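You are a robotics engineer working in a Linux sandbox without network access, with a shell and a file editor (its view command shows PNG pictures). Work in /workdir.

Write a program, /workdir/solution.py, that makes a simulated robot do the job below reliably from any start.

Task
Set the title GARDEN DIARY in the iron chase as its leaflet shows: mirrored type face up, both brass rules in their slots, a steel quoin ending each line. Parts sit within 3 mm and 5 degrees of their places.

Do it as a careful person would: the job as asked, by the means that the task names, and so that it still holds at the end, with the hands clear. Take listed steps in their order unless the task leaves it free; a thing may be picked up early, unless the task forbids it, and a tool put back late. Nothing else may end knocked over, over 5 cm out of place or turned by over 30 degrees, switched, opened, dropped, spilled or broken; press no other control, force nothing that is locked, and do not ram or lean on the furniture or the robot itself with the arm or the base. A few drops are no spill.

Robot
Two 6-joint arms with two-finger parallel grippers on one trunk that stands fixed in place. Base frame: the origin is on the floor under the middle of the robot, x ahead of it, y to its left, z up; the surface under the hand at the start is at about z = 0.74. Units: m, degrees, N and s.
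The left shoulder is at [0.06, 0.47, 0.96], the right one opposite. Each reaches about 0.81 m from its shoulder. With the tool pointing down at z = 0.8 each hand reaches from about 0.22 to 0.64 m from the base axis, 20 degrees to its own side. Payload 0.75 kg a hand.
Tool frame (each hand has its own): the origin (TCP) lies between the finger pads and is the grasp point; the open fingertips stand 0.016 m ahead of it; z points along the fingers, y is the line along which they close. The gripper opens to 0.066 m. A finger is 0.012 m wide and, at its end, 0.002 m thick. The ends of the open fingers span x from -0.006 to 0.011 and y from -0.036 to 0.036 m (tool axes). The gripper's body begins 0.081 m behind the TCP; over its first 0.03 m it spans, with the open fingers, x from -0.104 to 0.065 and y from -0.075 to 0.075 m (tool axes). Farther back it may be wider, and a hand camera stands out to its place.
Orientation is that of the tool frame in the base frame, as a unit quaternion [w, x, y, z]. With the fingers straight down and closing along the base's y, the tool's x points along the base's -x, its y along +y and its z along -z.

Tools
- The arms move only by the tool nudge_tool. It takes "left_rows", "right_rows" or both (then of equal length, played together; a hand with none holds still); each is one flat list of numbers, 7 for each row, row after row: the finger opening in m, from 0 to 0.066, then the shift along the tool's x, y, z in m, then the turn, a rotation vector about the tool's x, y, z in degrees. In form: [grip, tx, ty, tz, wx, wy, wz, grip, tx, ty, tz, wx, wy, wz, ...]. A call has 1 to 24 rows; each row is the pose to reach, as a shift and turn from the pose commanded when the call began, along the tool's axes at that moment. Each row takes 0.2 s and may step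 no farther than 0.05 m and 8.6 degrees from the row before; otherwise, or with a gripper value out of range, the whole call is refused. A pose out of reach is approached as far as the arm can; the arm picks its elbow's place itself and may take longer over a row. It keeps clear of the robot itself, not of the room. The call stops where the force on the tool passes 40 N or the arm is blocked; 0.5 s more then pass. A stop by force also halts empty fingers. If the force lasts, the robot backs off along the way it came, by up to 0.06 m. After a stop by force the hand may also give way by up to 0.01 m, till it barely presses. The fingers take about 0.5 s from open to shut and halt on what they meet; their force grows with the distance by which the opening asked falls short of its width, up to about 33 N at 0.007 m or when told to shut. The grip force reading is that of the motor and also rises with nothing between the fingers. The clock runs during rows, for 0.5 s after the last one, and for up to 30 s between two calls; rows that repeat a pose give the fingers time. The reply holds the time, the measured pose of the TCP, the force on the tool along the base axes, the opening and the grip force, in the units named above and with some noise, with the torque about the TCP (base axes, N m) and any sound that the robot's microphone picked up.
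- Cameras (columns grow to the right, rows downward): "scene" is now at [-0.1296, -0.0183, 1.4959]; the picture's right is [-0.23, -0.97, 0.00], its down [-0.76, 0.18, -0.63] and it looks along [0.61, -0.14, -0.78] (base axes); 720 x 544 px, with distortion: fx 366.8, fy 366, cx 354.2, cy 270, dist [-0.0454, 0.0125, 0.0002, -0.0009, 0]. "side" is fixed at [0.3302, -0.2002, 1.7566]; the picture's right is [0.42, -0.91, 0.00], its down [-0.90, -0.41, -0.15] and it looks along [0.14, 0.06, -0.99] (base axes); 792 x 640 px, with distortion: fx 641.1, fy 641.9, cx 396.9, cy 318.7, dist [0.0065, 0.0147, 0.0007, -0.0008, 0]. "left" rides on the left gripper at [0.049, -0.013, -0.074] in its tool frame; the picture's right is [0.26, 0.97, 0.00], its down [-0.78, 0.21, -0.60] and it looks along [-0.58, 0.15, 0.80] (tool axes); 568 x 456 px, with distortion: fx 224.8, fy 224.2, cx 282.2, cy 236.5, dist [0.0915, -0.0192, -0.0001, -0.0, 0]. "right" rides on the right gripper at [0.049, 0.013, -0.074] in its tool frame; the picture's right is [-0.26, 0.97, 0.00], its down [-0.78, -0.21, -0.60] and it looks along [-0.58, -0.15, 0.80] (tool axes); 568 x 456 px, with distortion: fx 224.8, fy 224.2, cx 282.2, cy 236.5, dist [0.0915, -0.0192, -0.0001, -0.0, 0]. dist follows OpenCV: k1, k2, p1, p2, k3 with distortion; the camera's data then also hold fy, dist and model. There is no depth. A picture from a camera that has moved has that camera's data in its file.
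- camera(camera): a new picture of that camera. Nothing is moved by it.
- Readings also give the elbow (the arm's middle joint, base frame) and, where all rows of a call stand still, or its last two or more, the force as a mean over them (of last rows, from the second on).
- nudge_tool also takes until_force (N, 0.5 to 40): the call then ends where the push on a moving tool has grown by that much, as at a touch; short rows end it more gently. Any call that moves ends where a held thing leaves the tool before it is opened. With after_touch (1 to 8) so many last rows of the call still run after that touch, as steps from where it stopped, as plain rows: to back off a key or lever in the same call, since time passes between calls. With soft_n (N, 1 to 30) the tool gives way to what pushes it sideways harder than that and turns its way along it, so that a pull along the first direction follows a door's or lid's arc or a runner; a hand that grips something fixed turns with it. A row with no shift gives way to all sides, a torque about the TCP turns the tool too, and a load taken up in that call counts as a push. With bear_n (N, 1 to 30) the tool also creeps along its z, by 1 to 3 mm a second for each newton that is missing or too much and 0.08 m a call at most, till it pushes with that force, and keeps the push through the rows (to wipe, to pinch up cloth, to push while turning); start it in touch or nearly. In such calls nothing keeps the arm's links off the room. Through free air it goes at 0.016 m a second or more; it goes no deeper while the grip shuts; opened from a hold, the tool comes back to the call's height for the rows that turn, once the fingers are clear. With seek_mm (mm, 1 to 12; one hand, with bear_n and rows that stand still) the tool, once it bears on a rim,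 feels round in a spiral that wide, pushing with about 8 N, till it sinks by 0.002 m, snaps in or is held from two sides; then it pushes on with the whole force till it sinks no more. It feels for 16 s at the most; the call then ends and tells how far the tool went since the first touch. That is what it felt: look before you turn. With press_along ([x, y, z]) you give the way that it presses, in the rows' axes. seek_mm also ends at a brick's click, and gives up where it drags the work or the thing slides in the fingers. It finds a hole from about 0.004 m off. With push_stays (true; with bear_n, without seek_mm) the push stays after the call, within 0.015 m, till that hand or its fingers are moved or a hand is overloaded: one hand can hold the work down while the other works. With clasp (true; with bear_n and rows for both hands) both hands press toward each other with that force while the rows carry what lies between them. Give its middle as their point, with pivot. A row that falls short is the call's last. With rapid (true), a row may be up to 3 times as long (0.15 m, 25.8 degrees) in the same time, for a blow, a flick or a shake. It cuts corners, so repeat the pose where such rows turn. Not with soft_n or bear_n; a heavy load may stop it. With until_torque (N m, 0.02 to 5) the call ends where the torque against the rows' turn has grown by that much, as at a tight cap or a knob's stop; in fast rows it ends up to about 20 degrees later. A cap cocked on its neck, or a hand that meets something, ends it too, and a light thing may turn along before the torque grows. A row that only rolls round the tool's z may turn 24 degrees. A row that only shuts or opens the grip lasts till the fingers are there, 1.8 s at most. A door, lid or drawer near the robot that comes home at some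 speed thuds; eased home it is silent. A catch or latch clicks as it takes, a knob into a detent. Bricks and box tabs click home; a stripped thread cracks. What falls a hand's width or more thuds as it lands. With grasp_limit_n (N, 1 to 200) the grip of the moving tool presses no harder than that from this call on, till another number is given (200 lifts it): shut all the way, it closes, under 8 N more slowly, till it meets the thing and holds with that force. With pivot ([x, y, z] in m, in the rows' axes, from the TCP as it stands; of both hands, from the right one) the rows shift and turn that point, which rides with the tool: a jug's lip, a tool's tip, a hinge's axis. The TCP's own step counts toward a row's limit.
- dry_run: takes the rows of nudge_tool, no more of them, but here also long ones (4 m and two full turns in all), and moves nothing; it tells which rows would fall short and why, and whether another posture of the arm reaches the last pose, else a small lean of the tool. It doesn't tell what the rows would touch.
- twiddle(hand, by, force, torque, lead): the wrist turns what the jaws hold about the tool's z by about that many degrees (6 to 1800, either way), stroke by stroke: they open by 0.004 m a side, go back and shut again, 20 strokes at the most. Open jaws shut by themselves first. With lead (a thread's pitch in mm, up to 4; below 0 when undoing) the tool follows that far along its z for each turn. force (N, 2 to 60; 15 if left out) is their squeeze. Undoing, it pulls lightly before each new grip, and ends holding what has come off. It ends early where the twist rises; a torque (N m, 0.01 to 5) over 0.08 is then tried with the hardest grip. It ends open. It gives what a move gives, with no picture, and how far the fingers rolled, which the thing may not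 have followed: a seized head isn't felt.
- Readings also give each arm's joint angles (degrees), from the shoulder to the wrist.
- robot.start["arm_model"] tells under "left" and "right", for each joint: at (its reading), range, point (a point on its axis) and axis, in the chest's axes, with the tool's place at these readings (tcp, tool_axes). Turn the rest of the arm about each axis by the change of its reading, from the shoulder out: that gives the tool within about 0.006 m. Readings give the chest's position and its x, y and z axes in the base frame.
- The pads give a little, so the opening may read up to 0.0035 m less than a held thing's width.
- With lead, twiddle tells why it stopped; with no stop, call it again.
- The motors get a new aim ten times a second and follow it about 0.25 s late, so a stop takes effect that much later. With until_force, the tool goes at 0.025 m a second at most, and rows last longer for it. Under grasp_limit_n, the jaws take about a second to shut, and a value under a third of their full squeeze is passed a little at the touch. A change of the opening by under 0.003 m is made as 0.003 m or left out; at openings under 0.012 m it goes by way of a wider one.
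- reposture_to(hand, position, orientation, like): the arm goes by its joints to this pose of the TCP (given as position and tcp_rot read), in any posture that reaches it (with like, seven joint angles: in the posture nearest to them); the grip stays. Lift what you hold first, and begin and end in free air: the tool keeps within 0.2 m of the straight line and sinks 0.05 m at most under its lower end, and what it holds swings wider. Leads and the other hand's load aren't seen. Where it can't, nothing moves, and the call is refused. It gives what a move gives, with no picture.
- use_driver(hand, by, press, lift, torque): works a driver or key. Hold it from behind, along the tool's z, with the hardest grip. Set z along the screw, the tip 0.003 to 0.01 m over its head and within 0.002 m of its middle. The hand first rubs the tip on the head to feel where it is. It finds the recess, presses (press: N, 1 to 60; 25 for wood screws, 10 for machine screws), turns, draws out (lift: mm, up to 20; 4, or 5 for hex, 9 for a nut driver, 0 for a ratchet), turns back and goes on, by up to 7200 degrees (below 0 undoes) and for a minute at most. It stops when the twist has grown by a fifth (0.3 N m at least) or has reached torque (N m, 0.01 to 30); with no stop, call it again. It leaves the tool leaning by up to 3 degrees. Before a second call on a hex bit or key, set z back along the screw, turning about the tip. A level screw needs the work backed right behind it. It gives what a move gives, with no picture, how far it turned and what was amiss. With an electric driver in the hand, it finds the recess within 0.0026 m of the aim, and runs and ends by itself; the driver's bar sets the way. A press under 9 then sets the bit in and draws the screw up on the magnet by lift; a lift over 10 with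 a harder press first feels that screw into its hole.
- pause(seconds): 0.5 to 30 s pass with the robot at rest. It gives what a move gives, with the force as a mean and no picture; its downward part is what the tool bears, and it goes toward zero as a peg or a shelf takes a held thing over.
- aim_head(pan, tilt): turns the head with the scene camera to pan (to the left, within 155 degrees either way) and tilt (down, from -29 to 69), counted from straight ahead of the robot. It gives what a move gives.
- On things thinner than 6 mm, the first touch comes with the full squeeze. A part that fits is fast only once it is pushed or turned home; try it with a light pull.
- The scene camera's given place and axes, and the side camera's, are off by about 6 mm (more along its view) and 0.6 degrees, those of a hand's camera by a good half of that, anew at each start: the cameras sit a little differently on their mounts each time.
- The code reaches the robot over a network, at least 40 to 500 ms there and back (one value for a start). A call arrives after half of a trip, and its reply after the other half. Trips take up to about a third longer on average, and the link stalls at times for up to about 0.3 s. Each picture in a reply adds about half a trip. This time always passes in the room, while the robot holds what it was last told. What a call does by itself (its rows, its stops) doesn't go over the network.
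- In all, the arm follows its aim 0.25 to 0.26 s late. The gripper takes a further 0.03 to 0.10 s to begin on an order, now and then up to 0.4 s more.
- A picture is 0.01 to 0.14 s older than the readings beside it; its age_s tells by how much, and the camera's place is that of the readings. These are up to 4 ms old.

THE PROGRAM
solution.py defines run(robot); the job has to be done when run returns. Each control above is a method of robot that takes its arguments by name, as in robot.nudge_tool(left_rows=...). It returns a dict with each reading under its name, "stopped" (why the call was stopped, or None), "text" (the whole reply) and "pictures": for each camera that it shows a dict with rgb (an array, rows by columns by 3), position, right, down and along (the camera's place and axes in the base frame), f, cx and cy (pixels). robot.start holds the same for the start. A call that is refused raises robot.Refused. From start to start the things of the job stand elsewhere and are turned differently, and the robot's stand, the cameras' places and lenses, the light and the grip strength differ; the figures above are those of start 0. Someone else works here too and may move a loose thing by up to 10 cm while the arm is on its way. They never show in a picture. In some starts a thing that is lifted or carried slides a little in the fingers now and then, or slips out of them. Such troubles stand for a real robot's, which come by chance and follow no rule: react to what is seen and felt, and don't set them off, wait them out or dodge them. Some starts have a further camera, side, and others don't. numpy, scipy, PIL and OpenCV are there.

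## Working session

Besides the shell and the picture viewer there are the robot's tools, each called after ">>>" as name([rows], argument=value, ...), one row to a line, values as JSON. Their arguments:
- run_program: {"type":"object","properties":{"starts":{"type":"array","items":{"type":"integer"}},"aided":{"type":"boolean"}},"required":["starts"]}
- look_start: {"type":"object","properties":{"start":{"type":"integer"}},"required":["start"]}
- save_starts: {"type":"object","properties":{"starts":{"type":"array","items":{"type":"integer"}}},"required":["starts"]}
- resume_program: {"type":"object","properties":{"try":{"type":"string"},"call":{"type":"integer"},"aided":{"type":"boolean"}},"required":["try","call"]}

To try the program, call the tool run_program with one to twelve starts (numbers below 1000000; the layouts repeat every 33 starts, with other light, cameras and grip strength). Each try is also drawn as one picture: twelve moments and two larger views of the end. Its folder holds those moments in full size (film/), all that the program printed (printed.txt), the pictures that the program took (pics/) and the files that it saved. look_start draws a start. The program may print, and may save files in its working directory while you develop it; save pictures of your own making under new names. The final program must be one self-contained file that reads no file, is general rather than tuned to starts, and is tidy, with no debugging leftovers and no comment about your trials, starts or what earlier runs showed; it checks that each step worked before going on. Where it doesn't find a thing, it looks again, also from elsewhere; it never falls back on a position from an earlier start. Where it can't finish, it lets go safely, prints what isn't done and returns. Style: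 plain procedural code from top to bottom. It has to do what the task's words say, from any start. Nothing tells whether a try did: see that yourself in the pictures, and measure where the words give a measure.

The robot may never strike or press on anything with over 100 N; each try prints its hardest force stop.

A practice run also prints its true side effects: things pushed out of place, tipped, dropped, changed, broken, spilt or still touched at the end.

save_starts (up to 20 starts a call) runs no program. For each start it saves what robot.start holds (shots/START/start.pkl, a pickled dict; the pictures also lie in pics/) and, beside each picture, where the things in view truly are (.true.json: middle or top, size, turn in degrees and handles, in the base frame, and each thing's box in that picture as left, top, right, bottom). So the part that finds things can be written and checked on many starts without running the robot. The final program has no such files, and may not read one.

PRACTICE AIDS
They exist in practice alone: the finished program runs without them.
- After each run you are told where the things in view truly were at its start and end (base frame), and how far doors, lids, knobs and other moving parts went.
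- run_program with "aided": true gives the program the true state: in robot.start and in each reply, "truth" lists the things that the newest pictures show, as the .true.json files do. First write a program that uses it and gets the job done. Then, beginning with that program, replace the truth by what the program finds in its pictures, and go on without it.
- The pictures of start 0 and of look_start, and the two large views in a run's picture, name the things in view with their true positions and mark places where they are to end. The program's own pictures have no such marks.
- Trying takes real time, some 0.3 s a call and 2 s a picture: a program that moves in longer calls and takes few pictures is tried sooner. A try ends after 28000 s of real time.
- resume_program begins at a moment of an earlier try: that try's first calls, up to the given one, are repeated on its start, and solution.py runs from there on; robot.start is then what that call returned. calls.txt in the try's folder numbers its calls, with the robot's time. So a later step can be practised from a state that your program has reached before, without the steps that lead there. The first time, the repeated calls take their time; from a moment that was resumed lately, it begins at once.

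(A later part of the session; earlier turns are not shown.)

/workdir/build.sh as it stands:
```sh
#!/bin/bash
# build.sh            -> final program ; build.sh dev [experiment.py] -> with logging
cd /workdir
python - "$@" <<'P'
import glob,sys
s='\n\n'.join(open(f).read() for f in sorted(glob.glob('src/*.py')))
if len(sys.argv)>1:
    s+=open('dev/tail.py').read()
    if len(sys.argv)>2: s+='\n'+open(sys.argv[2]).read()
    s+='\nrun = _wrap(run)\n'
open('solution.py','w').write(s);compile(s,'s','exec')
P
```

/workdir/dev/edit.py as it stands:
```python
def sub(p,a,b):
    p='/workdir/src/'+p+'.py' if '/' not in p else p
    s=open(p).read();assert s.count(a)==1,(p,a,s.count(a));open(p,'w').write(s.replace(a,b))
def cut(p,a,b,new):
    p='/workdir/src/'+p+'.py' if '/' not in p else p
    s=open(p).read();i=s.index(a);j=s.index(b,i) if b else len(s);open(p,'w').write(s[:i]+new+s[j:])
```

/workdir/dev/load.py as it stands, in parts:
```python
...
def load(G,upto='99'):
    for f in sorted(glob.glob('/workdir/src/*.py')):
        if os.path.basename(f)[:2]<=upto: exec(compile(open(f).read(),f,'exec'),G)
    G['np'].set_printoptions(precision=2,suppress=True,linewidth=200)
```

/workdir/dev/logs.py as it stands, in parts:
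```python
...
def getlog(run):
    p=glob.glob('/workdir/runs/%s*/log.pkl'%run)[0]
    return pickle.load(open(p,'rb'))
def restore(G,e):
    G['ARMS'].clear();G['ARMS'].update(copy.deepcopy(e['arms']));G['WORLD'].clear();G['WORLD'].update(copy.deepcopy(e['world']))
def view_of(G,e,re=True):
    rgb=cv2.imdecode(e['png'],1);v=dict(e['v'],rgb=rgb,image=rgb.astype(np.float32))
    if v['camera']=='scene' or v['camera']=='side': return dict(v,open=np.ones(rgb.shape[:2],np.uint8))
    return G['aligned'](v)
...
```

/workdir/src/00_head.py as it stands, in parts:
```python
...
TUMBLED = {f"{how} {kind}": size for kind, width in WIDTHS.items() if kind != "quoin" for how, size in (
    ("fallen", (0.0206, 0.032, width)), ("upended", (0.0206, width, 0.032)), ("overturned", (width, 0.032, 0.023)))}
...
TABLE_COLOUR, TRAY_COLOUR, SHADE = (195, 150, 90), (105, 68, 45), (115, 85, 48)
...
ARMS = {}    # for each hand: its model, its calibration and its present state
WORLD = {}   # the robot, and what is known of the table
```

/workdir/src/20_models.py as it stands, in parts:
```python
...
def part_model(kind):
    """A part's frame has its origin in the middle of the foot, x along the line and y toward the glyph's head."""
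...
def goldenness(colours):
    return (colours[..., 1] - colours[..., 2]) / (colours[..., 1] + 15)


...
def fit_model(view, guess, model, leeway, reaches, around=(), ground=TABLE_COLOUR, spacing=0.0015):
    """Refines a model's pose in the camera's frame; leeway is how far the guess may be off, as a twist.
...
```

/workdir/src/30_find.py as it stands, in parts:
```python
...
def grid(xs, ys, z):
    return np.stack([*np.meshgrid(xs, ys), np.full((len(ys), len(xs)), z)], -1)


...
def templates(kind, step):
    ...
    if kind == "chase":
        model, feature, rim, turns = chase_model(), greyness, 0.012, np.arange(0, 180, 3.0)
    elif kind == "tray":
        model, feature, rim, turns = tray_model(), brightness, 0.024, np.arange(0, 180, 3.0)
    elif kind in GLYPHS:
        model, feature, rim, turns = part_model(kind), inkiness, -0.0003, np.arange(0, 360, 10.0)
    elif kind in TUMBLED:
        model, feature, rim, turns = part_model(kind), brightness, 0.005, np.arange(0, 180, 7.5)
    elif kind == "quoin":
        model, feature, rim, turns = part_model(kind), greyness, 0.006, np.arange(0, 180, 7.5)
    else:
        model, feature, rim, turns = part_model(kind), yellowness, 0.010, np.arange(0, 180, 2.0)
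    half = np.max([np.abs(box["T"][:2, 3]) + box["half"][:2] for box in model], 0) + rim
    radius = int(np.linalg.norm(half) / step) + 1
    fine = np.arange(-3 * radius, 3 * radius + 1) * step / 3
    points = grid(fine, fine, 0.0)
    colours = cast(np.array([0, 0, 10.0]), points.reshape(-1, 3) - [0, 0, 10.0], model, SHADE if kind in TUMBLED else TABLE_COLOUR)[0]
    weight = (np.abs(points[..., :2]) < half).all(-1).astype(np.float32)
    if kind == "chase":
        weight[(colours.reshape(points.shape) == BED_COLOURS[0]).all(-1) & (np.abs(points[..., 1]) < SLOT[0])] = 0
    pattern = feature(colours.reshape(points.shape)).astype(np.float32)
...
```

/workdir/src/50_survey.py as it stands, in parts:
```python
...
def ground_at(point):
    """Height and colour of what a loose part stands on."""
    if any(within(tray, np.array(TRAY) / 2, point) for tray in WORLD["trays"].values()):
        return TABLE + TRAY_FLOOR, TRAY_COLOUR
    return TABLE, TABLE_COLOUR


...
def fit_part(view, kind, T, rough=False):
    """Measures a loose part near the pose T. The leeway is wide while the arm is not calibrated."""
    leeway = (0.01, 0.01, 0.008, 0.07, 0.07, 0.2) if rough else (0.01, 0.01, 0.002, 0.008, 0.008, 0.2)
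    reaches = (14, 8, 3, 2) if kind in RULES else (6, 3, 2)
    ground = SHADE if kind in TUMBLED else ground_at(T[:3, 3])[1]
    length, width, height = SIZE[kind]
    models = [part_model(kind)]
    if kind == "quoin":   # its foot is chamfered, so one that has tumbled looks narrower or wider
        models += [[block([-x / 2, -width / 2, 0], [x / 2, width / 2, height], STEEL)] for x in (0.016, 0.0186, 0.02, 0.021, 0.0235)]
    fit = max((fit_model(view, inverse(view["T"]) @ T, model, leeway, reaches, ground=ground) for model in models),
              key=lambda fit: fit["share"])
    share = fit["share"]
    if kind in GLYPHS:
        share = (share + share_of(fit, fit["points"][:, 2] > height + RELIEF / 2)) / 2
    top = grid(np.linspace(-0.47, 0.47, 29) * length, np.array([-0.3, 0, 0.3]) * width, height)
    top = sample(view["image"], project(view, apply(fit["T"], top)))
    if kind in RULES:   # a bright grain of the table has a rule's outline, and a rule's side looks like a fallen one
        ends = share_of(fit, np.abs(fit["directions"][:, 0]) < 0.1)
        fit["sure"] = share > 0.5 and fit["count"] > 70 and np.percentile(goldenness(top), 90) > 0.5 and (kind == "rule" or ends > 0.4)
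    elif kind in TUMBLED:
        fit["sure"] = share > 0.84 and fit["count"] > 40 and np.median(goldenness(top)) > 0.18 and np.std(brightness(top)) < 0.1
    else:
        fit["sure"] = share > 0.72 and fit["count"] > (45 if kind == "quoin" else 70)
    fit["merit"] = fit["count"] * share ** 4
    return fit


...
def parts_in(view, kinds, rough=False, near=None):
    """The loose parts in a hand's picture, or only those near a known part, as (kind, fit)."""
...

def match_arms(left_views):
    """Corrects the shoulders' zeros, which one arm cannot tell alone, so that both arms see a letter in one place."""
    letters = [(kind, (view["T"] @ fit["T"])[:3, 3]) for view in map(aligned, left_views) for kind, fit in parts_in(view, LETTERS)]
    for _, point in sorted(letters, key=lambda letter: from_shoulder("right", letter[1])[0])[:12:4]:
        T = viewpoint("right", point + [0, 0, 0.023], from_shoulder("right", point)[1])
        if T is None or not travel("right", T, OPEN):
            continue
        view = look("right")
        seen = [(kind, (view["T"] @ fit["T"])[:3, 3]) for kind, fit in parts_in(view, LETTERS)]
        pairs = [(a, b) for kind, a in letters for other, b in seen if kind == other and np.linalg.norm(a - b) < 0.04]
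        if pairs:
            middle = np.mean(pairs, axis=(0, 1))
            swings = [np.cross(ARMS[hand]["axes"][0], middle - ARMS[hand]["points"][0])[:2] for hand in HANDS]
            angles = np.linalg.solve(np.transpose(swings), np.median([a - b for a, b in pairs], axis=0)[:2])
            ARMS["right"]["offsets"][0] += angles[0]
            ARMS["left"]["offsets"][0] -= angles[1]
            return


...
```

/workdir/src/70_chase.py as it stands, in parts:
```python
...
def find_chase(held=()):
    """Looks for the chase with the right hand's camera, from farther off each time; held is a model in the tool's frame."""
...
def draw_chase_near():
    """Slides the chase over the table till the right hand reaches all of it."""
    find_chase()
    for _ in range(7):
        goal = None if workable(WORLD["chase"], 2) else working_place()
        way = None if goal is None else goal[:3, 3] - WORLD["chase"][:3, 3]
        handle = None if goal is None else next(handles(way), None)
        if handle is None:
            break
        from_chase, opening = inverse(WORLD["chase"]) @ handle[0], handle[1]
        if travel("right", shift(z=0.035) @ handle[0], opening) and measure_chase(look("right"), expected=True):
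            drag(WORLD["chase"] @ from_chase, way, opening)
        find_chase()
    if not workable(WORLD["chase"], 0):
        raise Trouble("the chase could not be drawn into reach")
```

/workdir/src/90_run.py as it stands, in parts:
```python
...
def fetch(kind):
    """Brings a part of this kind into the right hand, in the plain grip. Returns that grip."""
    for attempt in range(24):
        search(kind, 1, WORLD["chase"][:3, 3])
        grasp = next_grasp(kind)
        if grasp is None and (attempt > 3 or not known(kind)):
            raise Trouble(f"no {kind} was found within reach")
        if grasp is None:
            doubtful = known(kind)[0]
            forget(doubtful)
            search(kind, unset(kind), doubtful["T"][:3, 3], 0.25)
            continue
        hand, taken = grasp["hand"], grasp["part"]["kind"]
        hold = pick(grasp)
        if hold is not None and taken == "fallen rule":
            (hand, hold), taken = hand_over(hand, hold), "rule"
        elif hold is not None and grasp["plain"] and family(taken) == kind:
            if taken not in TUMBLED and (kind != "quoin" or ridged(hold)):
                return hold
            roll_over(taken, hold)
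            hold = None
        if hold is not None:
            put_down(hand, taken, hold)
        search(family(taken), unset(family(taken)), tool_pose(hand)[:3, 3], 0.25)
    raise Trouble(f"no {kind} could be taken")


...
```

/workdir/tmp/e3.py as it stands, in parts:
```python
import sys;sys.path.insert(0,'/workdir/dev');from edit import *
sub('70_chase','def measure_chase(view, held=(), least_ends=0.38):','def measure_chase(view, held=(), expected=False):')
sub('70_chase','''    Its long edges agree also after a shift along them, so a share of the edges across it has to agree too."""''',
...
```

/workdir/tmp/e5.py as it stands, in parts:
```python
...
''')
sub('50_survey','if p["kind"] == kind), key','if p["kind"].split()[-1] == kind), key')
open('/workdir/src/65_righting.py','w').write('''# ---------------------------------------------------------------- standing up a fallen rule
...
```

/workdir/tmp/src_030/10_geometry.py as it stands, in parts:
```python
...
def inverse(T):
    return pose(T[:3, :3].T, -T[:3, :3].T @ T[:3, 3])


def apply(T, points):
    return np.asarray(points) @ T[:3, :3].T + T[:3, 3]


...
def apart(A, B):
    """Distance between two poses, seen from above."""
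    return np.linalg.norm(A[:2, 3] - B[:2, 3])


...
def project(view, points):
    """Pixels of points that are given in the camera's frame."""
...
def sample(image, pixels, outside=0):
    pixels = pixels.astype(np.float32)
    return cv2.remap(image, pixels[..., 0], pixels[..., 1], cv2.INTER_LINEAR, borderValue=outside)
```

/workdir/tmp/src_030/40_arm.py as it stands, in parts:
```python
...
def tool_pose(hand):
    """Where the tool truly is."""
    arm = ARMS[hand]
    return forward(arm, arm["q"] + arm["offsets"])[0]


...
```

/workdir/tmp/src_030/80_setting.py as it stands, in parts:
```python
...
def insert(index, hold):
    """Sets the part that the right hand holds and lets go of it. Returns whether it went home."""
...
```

```bash
cd /workdir && export OPENBLAS_NUM_THREADS=1 && python - <<'P'
import sys;sys.path.insert(0,'dev')
from edit import *
sub('50_survey','''    else:
        fit["sure"] = share > 0.72 and fit["count"] > (45 if kind == "quoin" else 70)
''','''    elif kind == "quoin":
        fit["sure"] = share > 0.72 and fit["count"] > 45 and np.percentile(goldenness(top), 75) < 0.2
    else:
        fit["sure"] = share > 0.72 and fit["count"] > 70
''')
sub('70_chase','''    """Slides the chase over the table till the right hand reaches all of it."""
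    find_chase()
''','''    """Slides the chase, which has just been measured, over the table till the right hand reaches all of it."""
''')
sub('90_run','''    match_arms(left_views)
''','''    match_arms(left_views)
    find_chase()
''')
sub('90_run','''            hold = None
            draw_chase_near()
''','''            hold = None
            find_chase()
            draw_chase_near()
''')
P
cat dev/load.py dev/logs.py; cat > tmp/fq.py <<'P'
# all quoin sightings in survey views
import sys;sys.path.insert(0,'/workdir/dev');from load import *;load(globals());from logs import *
ims=[];T=[]
for r in sorted(os.path.basename(x) for a in sys.argv[1:] for x in glob.glob('runs/%s*'%a)):
    L=getlog(r)['log'];s=[e for e in L if e['k']=='in' and e['name']=='set_part']
    if not s: continue
    s=s[0];true=sorted([p for p in s['world']['loose'] if p['kind']=='quoin'],key=lambda p:-p['merit'])[:2]
    d=[e for e in L if e['k']=='in' and e['name']=='draw_chase_near'][0]
    ch=[e for e in L if e['k']=='out' and e['name']=='find_chase'][0]['chase']
    for e in L:
        if e['k']!='view' or e['v']['camera']=='scene' or e['n']>d['n']: continue
        restore(globals(),s);WORLD['chase']=ch;v=view_of(globals(),e)
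        for k,f in parts_in(v,['quoin']):
            P=v['T']@f['T'];ok=min(apart(P,p['T']) for p in true)<0.02
            top=sample(v['image'],project(v,apply(f['T'],grid(np.linspace(-0.47, 0.47, 29) *.022,np.array([-0.3, 0, 0.3]) *.032,0.021))))
            row=(f['share'],f['count'],np.percentile(goldenness(top),75),np.ptp(f['points'][:,0])*1000,f['T'][2,3]*1000,(P[2,3]-ground_at(P[:3,3])[0])*1000)
            if ok: T.append(row)
            else:
                print(r,e['n'],P[:3,3]*1000,np.array(row), (inverse(ch)@P)[:2,3]*1000);c=project(v,f['T'][:3,3]).astype(int);im=np.pad(v['rgb'],((60,60),(60,60),(0,0)))[c[1]:c[1]+120,c[0]:c[0]+120,::-1]
                ims.append(cv2.resize(im,None,fx=2,fy=2))
print(len(T));print(np.percentile(T,[0,2,10,50,90,98,100],axis=0))
if ims: cv2.imwrite('tmp/a.png',np.hstack(ims[:7]))
P
./build.sh dev; time python tmp/fq.py 030
```

```text
import glob,pickle,os,sys,time
def load(G,upto='99'):
    for f in sorted(glob.glob('/workdir/src/*.py')):
        if os.path.basename(f)[:2]<=upto: exec(compile(open(f).read(),f,'exec'),G)
    G['np'].set_printoptions(precision=2,suppress=True,linewidth=200)
import pickle,cv2,numpy as np,copy,json,glob
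def getlog(run):
    p=glob.glob('/workdir/runs/%s*/log.pkl'%run)[0]
    return pickle.load(open(p,'rb'))
def restore(G,e):
    G['ARMS'].clear();G['ARMS'].update(copy.deepcopy(e['arms']));G['WORLD'].clear();G['WORLD'].update(copy.deepcopy(e['world']))
def view_of(G,e,re=True):
    rgb=cv2.imdecode(e['png'],1);v=dict(e['v'],rgb=rgb,image=rgb.astype(np.float32))
    if v['camera']=='scene' or v['camera']=='side': return dict(v,open=np.ones(rgb.shape[:2],np.uint8))
    return G['aligned'](v)
def truth(s):
    out={}
    for f in glob.glob('/workdir/shots/%d/pics/*.true.json'%(s%33)):
        for t in json.load(open(f))['things']: out[json.dumps(t.get('name'))+str(t.get('centre'))]=t
    return list(out.values())
030_start206 7 [523.19  53.12 743.29] [  0.79  52.     0.19  18.6  210.42  -0.71] [-120.18 -208.06]
030_start206 19 [523.73  53.11 742.76] [  1.    84.     0.17  20.   165.53  -1.24] [-120.72 -208.04]
030_start208 13 [631.01 277.34 738.23] [  0.81  46.     0.15  18.6  165.64  -5.77] [-363.36  152.54]
90
[[  0.73  49.     0.    22.   134.08  -2.52]
 [  0.79  54.56   0.    22.   143.63  -1.87]
 [  0.92  59.     0.01  22.   166.92  -0.98]
 [  0.99  71.     0.07  22.   210.16   0.83]
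 [  1.    77.     0.13  23.5  249.15   3.34]
 [  1.    84.44   0.15  23.5  265.01   4.92]
 [  1.    92.     0.17  23.5  279.99   5.67]]
real	0m18.680s
user	0m18.557s
sys	0m0.112s
```

View /workdir/tmp/a.png

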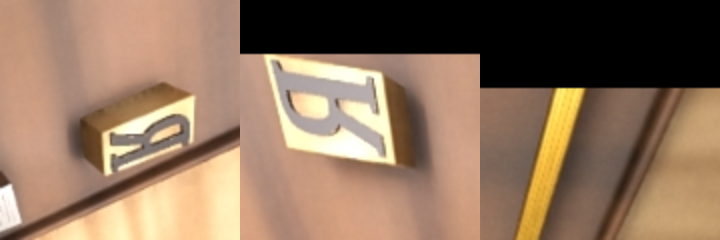

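```bash
cd /workdir && export OPENBLAS_NUM_THREADS=1 && python - <<'P'
import sys;sys.path.insert(0,'dev')
from edit import *
sub('50_survey','fit["count"] > 45 and np.percentile(goldenness(top), 75) < 0.2','fit["count"] > 47 and np.percentile(goldenness(top), 85) < 0.2')
P
sed -i "s/for k,f in parts_in(v,\['quoin'\]):/for k,f in [x for x in parts_in(v,kinds_with(None)) if x[0]=='quoin']:/; s/goldenness(top),75/goldenness(top),85/" tmp/fq.py; time python tmp/fq.py 030; cat tmp/qc.py; cat tmp/fp.py; ls runs | tail -30
```

```text
90
[[  0.73  49.     0.    22.   134.08  -2.52]
 [  0.79  54.56   0.    22.   143.63  -1.87]
 [  0.92  59.     0.01  22.   166.92  -0.98]
 [  0.99  71.     0.08  22.   210.16   0.83]
 [  1.    77.     0.13  23.5  249.15   3.34]
 [  1.    84.44   0.16  23.5  265.01   4.92]
 [  1.    92.     0.17  23.5  279.99   5.67]]
import sys;sys.path.insert(0,'/workdir/dev');from load import *;load(globals());from logs import *
L=getlog(sys.argv[1])
V=[e for e in L['log'] if e['k']=='view']
for e in V:
    n=e['n']
    if not(398<n<500): continue
    restore(globals(),e);v=view_of(globals(),e)
    print(n,[(k,((v['T']@f['T'])[:3,3]*1000).round(1).tolist(),round(f['share'],2),f['count']) for k,f in parts_in(v)])
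# what note_parts_in would note in all views of runs: rules and quoins away from any that were picked
import sys;sys.path.insert(0,'/workdir/dev');from load import *;load(globals());from logs import *
def P(T): return '(%.0f,%.0f,%.0f|%.0f)'%(*T[:3,3]*1000,yaw_of(T))
for r in sorted(os.path.basename(x) for x in glob.glob('runs/030*')):
    L=getlog(r)['log'];e=[e for e in L if e['k']=='in' and e['name']=='set_part']
    if not e: continue
    lo=e[0]['world']['loose'];tr=e[0]['world']['trays']
    print(r[9:],len(lo),[(p['kind'],P(p['T']),round(p['merit'])) for p in lo if not any(within(t,np.array(TRAY)/2,p['T'][:3,3]) for t in tr.values())],'missing',[k for k in set(k for k,_ in places()) if sum(p['kind']==k for p in lo)<sum(q==k for q,_ in places())],'extra',[k for k in set(k for k,_ in places()) if sum(p['kind']==k for p in lo)>sum(q==k for q,_ in places())])
024_start166
024_start167
024_start168
024_start169
024_start173
024_start177
024_start182
024_start185
024_start187
024_start190
024_start193
024_start197
025_start190
026_start177
027_start177
028_start182
029_start182
030_start200
030_start201
030_start203
030_start204
030_start205
030_start206
030_start207
030_start208
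030_start209
030_start218
030_start220
030_start226
032_start203
real	3m24.390s
user	3m23.808s
sys	0m0.528s
```

```bash
cd /workdir && export OPENBLAS_NUM_THREADS=1 && cat > tmp/qg.py <<'P'
# goldenness of true quoins' tops per run
import sys;sys.path.insert(0,'/workdir/dev');from load import *;load(globals());from logs import *
for r in sorted(os.path.basename(x) for a in sys.argv[1:] for x in glob.glob('runs/%s*'%a)):
    try: L=getlog(r)['log']
    except Exception: continue
    out=[];last=None
    for e in L:
        if e['k']=='view': last=e
        if e['k']=='fit' and e.get('what')=='22x32' and e['share']>0.85 and e['count']>55 and last is not None and last['n']==e['n'] and e['T'][2,3]>0.105:
            rgb=cv2.imdecode(last['png'],1).astype(np.float32)
            top=sample(rgb,project(last['v'],apply(e['T'],grid(np.linspace(-0.47, 0.47, 29) *.022,np.array([-0.3, 0, 0.3]) *.032,0.021))))
            out.append(np.percentile(goldenness(top),85))
    if out: print(r,len(out),np.percentile(out,[0,50,100]))
P
python tmp/qg.py 01 02 030 2>&1 | tail -60
```

```text
012_start9 6 [0.12 0.26 0.35]
013_start9 14 [0.11 0.26 0.34]
014_start9 14 [0.11 0.26 0.34]
015_start9 19 [0.02 0.09 0.11]
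016_start9 5 [0.03 0.03 0.15]
019_start9 2 [0.14 0.15 0.15]
020_start100 25 [0.08 0.12 0.29]
020_start101 8 [0.14 0.28 0.69]
020_start102 7 [0.22 0.28 0.31]
020_start103 19 [0.13 0.19 0.34]
020_start104 15 [0.02 0.13 0.29]
020_start99 61 [0.05 0.08 0.31]
021_start132 8 [0.21 0.26 0.28]
021_start133 6 [0.22 0.26 0.28]
021_start134 23 [0.04 0.14 0.3 ]
021_start135 5 [0.23 0.25 0.33]
021_start136 7 [0.22 0.29 0.69]
021_start140 10 [0.12 0.21 0.29]
021_start144 3 [0.26 0.33 0.39]
021_start150 32 [0.01 0.12 0.34]
021_start152 8 [0.27 0.33 0.4 ]
021_start157 7 [0.24 0.28 0.34]
021_start164 10 [0.03 0.1  0.31]
023_start165 18 [0.07 0.09 0.67]
023_start183 19 [0.08 0.12 0.31]
024_start166 17 [0.07 0.17 0.59]
024_start167 12 [0.01 0.1  0.68]
024_start168 4 [0.23 0.28 0.31]
024_start169 13 [0.1  0.17 0.33]
024_start173 5 [0.15 0.26 0.29]
024_start177 6 [0.05 0.16 0.3 ]
024_start182 11 [0.09 0.24 0.37]
024_start187 18 [0.1  0.15 0.3 ]
024_start190 16 [0.07 0.11 0.36]
024_start193 7 [0.12 0.15 0.28]
024_start197 17 [0.03 0.1  0.39]
028_start182 29 [0.02 0.13 0.17]
029_start182 14 [0.08 0.11 0.16]
030_start200 10 [0.07 0.17 0.72]
030_start203 10 [0.08 0.17 0.3 ]
030_start204 13 [0.12 0.18 0.35]
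030_start205 15 [0.07 0.25 0.7 ]
030_start206 12 [0.06 0.21 0.28]
030_start207 14 [0.09 0.15 0.33]
030_start208 14 [0.08 0.21 0.38]
030_start209 9 [0.09 0.15 0.27]
030_start218 16 [0.06 0.14 0.31]
030_start220 14 [0.08 0.16 0.32]
030_start226 14 [0.03 0.09 0.26]
```

```bash
cd /workdir && export OPENBLAS_NUM_THREADS=1 && cat > tmp/qg.py <<'P'
# goldenness of true quoins' tops per run
import sys;sys.path.insert(0,'/workdir/dev');from load import *;load(globals());from logs import *
ims=[]
for r in sorted(os.path.basename(x) for a in sys.argv[1:] for x in glob.glob('runs/%s*'%a)):
    try: L=getlog(r)['log']
    except Exception: continue
    out=[];last=None
    for e in L:
        if e['k']=='view': last=e
        if e['k']=='fit' and e.get('what')=='22x32' and e['share']>0.85 and e['count']>55 and last is not None and last['n']==e['n'] and e['T'][2,3]>0.105:
            rgb=cv2.imdecode(last['png'],1).astype(np.float32)
            top=sample(rgb,project(last['v'],apply(e['T'],grid(np.linspace(-0.47, 0.47, 29) *.022,np.array([-0.3, 0, 0.3]) *.032,0.021))))
            g=np.percentile(goldenness(top),85)
            if 0.17<g and len(out)<3:
                out.append(g);c=project(last['v'],e['T'][:3,3]).astype(int);im=np.ascontiguousarray(np.pad(rgb.astype(np.uint8),((45,45),(45,45),(0,0)))[c[1]:c[1]+90,c[0]:c[0]+90,::-1])
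                if im.shape[:2]==(90,90): cv2.putText(im,'%.2f'%g,(2,12),0,0.45,(255,255,255));ims.append(im)
while len(ims)%14: ims.append(ims[0]*0)
cv2.imwrite('tmp/a.png',np.vstack([np.hstack(ims[i:i+14]) for i in range(0,len(ims),14)]))
P
python tmp/qg.py 021 024 030 2>&1 | tail -60
```

```text
(no output)
```

View /workdir/tmp/a.png

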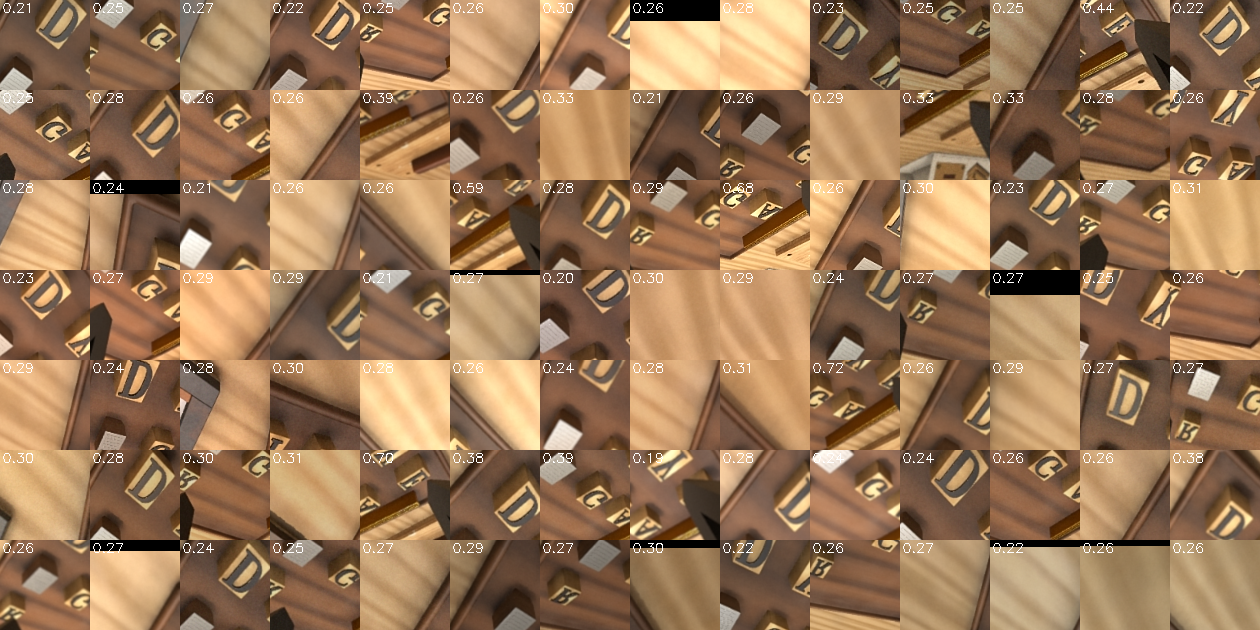

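```bash
cd /workdir && export OPENBLAS_NUM_THREADS=1 && cat > tmp/qg.py <<'P'
import sys;sys.path.insert(0,'/workdir/dev');from load import *;load(globals());from logs import *
for r in sorted(os.path.basename(x) for a in sys.argv[1:] for x in glob.glob('runs/%s*'%a)):
    try: L=getlog(r)['log']
    except Exception: continue
    s=[e for e in L if e['k']=='in' and e['name']=='set_part']
    if not s: continue
    s=s[0];true=sorted([p for p in s['world']['loose'] if p['kind']=='quoin'],key=lambda p:-p['merit'])[:2]
    d=[e for e in L if e['k']=='in' and e['name']=='draw_chase_near'][0];out=[]
    restore(globals(),s)
    for e in L:
        if e['k']!='view' or e['v']['camera']=='scene' or e['n']>d['n']: continue
        v=view_of(globals(),e)
        for p in true:
            if apart(v['T'],p['T'])>0.24: continue
            f=fit_model(v,inverse(v['T'])@p['T'],part_model('quoin'),(0.01,0.01,0.002,0.008,0.008,0.2),(6,3,2),ground=TRAY_COLOUR)
            if f['share']>0.72 and f['count']>47:
                top=sample(v['image'],project(v,apply(f['T'],grid(np.linspace(-0.47, 0.47, 29) *.022,np.array([-0.3, 0, 0.3]) *.032,0.021))))
                out.append((np.percentile(goldenness(top),85),np.median(goldenness(top))))
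    if out: print(r,len(out),np.percentile(out,[0,50,100],axis=0).T.ravel())
P
python tmp/qg.py 020 021 023 024 2>&1 | tail -60
```

```text
020_start100 7 [0.08 0.12 0.19 0.08 0.11 0.15]
020_start101 8 [0.09 0.12 0.14 0.09 0.1  0.13]
020_start103 7 [0.07 0.1  0.16 0.05 0.09 0.15]
020_start104 7 [ 0.    0.03  0.13 -0.    0.03  0.11]
020_start99 10 [0.02 0.06 0.11 0.01 0.04 0.11]
021_start134 7 [0.02 0.06 0.12 0.01 0.03 0.1 ]
021_start140 7 [0.01 0.07 0.16 0.   0.05 0.15]
021_start150 10 [0.09 0.13 0.15 0.08 0.12 0.14]
021_start164 7 [0.03 0.06 0.1  0.   0.05 0.1 ]
023_start165 7 [0.07 0.09 0.13 0.06 0.08 0.09]
023_start183 10 [0.08 0.1  0.14 0.06 0.1  0.12]
024_start166 7 [0.04 0.12 0.17 0.02 0.08 0.15]
024_start167 6 [0.07 0.12 0.16 0.06 0.11 0.14]
024_start168 5 [0.07 0.09 0.11 0.02 0.08 0.1 ]
024_start169 7 [0.09 0.1  0.13 0.07 0.09 0.1 ]
024_start173 5 [0.07 0.1  0.12 0.05 0.09 0.11]
024_start177 6 [0.04 0.06 0.09 0.   0.04 0.08]
024_start182 8 [0.01 0.08 0.15 0.   0.07 0.14]
024_start187 9 [0.04 0.08 0.12 0.03 0.08 0.1 ]
024_start190 7 [0.04 0.1  0.14 0.03 0.1  0.13]
024_start193 3 [0.02 0.09 0.11 0.01 0.05 0.09]
024_start197 8 [0.01 0.09 0.13 0.   0.07 0.11]
```

```bash
cd /workdir && export OPENBLAS_NUM_THREADS=1 && python - <<'P'
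import sys;sys.path.insert(0,'dev')
from edit import *
sub('50_survey','np.percentile(goldenness(top), 85) < 0.2','np.percentile(goldenness(top), 85) < 0.22')
P
cat > dev/stress.py <<'P'
# ---- dev: lets go of parts in mid-carry, to exercise the recovery
import random as _rd
_ST = dict(armed=None, n=0, p=globals().get('_P', 0.35), most=globals().get('_MOST', 6), rng=None)
_pick0, _send0 = pick, send
def pick(grasp):
    hold = _pick0(grasp)
    if _ST['rng'] is None: _ST['rng'] = _rd.Random(int(ARMS['right']['zero'][0] * 1e6) + globals().get('_SEED', 0))
    _ST['armed'] = None
    if hold is not None and _ST['n'] < _ST['most'] and _ST['rng'].random() < _ST['p'] and grasp['part']['kind'] not in TUMBLED:
        _ST['armed'] = _ST['rng'].randint(2, 17)
    return hold
def send(hand, aims):
    arm = ARMS[hand]
    if _ST['armed'] is None or arm['opening'] != 0: 
        return _send0(hand, aims)
    k, _ST['armed'] = _ST['armed'], None
    if k + 2 >= len(aims): return _send0(hand, aims)
    if not _send0(hand, aims[:k]): return False
    _ST['n'] += 1
    T = tool_pose(hand); c = inverse(WORLD['chase']) @ T
    print('DROP', WORLD['robot'].n, arm['load'][0], hand, (T[:3, 3] * 1000).round(), 'in chase', (c[:2, 3] * 1000).round())
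    arm['opening'] = arm['gap'] + 0.008
    _send0(hand, aims[k:k + 2])
    arm['opening'] = 0
    _send0(hand, [arm['aim']])
    return False
P
./build.sh dev dev/stress.py; cat dev/sum.py; cat dev/tr.py; cat dev/endv.py; cat dev/pics.py
```

```text
# sum.py RUN... : one-line-per-event summary of anything that was not nominal
import sys;sys.path.insert(0,'/workdir/dev');from load import *;load(globals(),'99');from logs import *
np.set_printoptions(precision=1)
def tw(T): return twist(T)*np.repeat([1000,180/np.pi],3)
for r in sorted(x for a in sys.argv[1:] for x in glob.glob('/workdir/runs/%s*'%a)):
    r=os.path.basename(r);L=getlog(r)['log'];out=[];idx=None;tries=0;views=0
    for e in L:
        k,n=e['k'],e['n']
        if k=='call' and e['r'].get('stopped'): out.append('%d STOP(%s)'%(n,e['r']['stopped'].split(': ')[1][:22]))
        if k=='call' and 'short by' in e['text']: out.append('%d short'%n)
        if k=='view': views+=1
        if k=='in' and e['name']=='search': v0=views
        if k=='in' and e['name']=='insert': idx=e['a'][0];tries=0
        if k=='move' and e['kw'].get('stride')==0.002: tries+=1
        if k!='out': continue
        nm=e['name']
        if nm=='insert' and (tries!=1 or not e['r']): out.append('%d ins%d x%d %s'%(n,idx,tries,e['r']))
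        if nm=='search' and views>v0: out.append('%d search %s %dv'%(n,e['a'][0],views-v0))
        if nm=='pick' and e['r'] is None: out.append('%d nopick %s'%(n,e['a'][0]['part']['kind']))
        if nm=='settle' and not e['r']: out.append('%d unsettled'%n)
        if nm=='measure_seat' and (e['r'] is None or not seated(e['a'][1],e['r'])): out.append('%d seat%d %s'%(n,e['a'][1],None if e['r'] is None else tw(inverse(places()[e['a'][1]][1])@e['r'])))
        if nm=='find_chase': out.append('%d fc(%.0f,%.0f)'%(n,*e['chase'][:2,3]*1000))
        if nm=='mend': out.append('%d mend%d'%(n,e['a'][0]))
        if nm=='roll_over': out.append('%d roll_over'%n)
        if nm=='hand_over': out.append('%d hand_over %s'%(n,e['r'] and e['r'][0]))
    print(r,'; '.join(out))
# tr.py RUN [from call] [to call] [m] : trace of a run
import sys;sys.path.insert(0,'/workdir/dev');from load import *;load(globals(),'99');from logs import *
np.set_printoptions(precision=1)
L=getlog(sys.argv[1]);a=int(sys.argv[2]) if len(sys.argv)>2 else 0;b=int(sys.argv[3]) if len(sys.argv)>3 else 9999;opt=sys.argv[4] if len(sys.argv)>4 else ''
def tw(T): return twist(T)*np.repeat([1000,180/np.pi],3)
def P(T): return '(%.1f,%.1f,%.1f|%.1f ln%.1f)'%(*T[:3,3]*1000,yaw_of(T),lean_of(T))
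def sh(x):
    if isinstance(x,np.ndarray) and x.shape==(4,4): return P(x)
    if isinstance(x,dict) and 'part' in x: return '%s %s ln%.0f%s'%(x['hand'],sh(x['part']),180-lean_of(x['T']),' plain'*x.get('plain',0))
    if isinstance(x,dict): return x.get('kind','')+(P(x['T']) if 'kind' in x else '.')
    if isinstance(x,list): return '['+' '.join(sh(v) for v in x[:3])+']'
    return '%.4g'%x if isinstance(x,float) else str(x)
for e in L['log']:
    if not a<=e['n']<=b: continue
    k=e['k']
    if k=='view': print(e['n'],'VIEW',e['v']['camera'])
    if k=='fit' and 'f' in opt: print('    fit',e['what'],'%.2f'%e['share'],e['count'],tw(inverse(e['guess'])@e['T']))
    if k=='call' and e['r'].get('stopped'): print(e['n'],'STOP',e['r']['stopped'])
    if k=='move' and 'm' in opt:
        t=e['targets'][-1] if e['targets'] else e['T']
        print(e['n'],'  mv',e['h'][0],len(e['targets']),(apply(t,PINCH)*1000).round().astype(int),'err',(apply(e['T'],PINCH)-apply(t,PINCH))*1000,np.degrees(twist(e['T']@inverse(t))[3:]),'gap %.1f'%(e['gap']*1000),*(['trim',np.degrees(e['trim'])] if 't' in opt else []))
    if k=='in' and 'arms' in e: print(e['n'],'>',e['name'],*[sh(x) for x in e['a'][:2]])
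    if k=='out':
        if e['name']=='measure_held': print(e['n'],'< held',tw(e['a'][2]@inverse(e['r'])) if e['r'] is not None else None)
        elif e['name']=='measure_chase': print(e['n'],'< chase',e['r'],P(e['chase']))
        else: print(e['n'],'<',e['name'],sh(e['r']))
if 'l' in opt: print(' '.join(sh(p) for p in L['end']['world']['loose']))
# endv.py RUN... : rectified chase from the last slant views (rules 13, 14) of each run
import sys;sys.path.insert(0,'/workdir/dev');from load import *;load(globals(),'99');from logs import *
ims=[]
for r in sorted(x for a in sys.argv[1:] for x in glob.glob('/workdir/runs/%s*'%a)):
    r=os.path.basename(r);L=getlog(r)['log'];last={};v=None
    for e in L:
        if e['k']=='view': v=e
        if e['k']=='out' and e['name']=='measure_seat': last[e['a'][1]]=(v,e['chase'])
    for i in (13,14):
        if i not in last: ims.append(np.zeros((300,375,3),np.uint8));continue
        e,C=last[i];im=cv2.imdecode(e['png'],1)[:,:,::-1]
        P=project(e['v'],apply(inverse(e['v']['T'])@C,outline(OUTER)+[0,0,0.02]));x0,y0=np.clip(P.min(0)-8,0,None).astype(int);x1,y1=(P.max(0)+8).astype(int)
        c=im[y0:y1,x0:x1];f=min(375/c.shape[1],300/c.shape[0]);c=cv2.resize(c,None,fx=f,fy=f,interpolation=cv2.INTER_CUBIC)[:300,:375]
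        o=np.zeros((300,375,3),np.uint8);o[:c.shape[0],:c.shape[1]]=c;cv2.putText(o,'%s r%d'%(r[9:],i),(5,20),0,.6,(0,255,0),2);ims.append(o)
while len(ims)%4: ims.append(ims[0]*0)
cv2.imwrite('/workdir/tmp/a.png',np.vstack([np.hstack(ims[k:k+4]) for k in range(0,len(ims),4)]))
# pics.py RUN n1,n2,... [scale] [cols] : sheet of logged views (by call number)
import sys;sys.path.insert(0,'/workdir/dev');from logs import *
L=getlog(sys.argv[1]);ns=[int(x) for x in sys.argv[2].split(',')];f=float(sys.argv[3]) if len(sys.argv)>3 else 1;cols=int(sys.argv[4]) if len(sys.argv)>4 else min(3,len(ns))
V={e['n']:e for e in L['log'] if e['k']=='view'};ims=[]
for n in ns:
    im=cv2.resize(cv2.imdecode(V[n]['png'],1)[:,:,::-1],(int(568*f),int(456*f)),interpolation=cv2.INTER_CUBIC);cv2.putText(im,str(n),(5,20),0,.6,(0,255,0),2);ims.append(im)
while len(ims)%cols: ims.append(ims[0]*0)
cv2.imwrite('/workdir/tmp/a.png',np.vstack([np.hstack(ims[k:k+cols]) for k in range(0,len(ims),cols)]))
```

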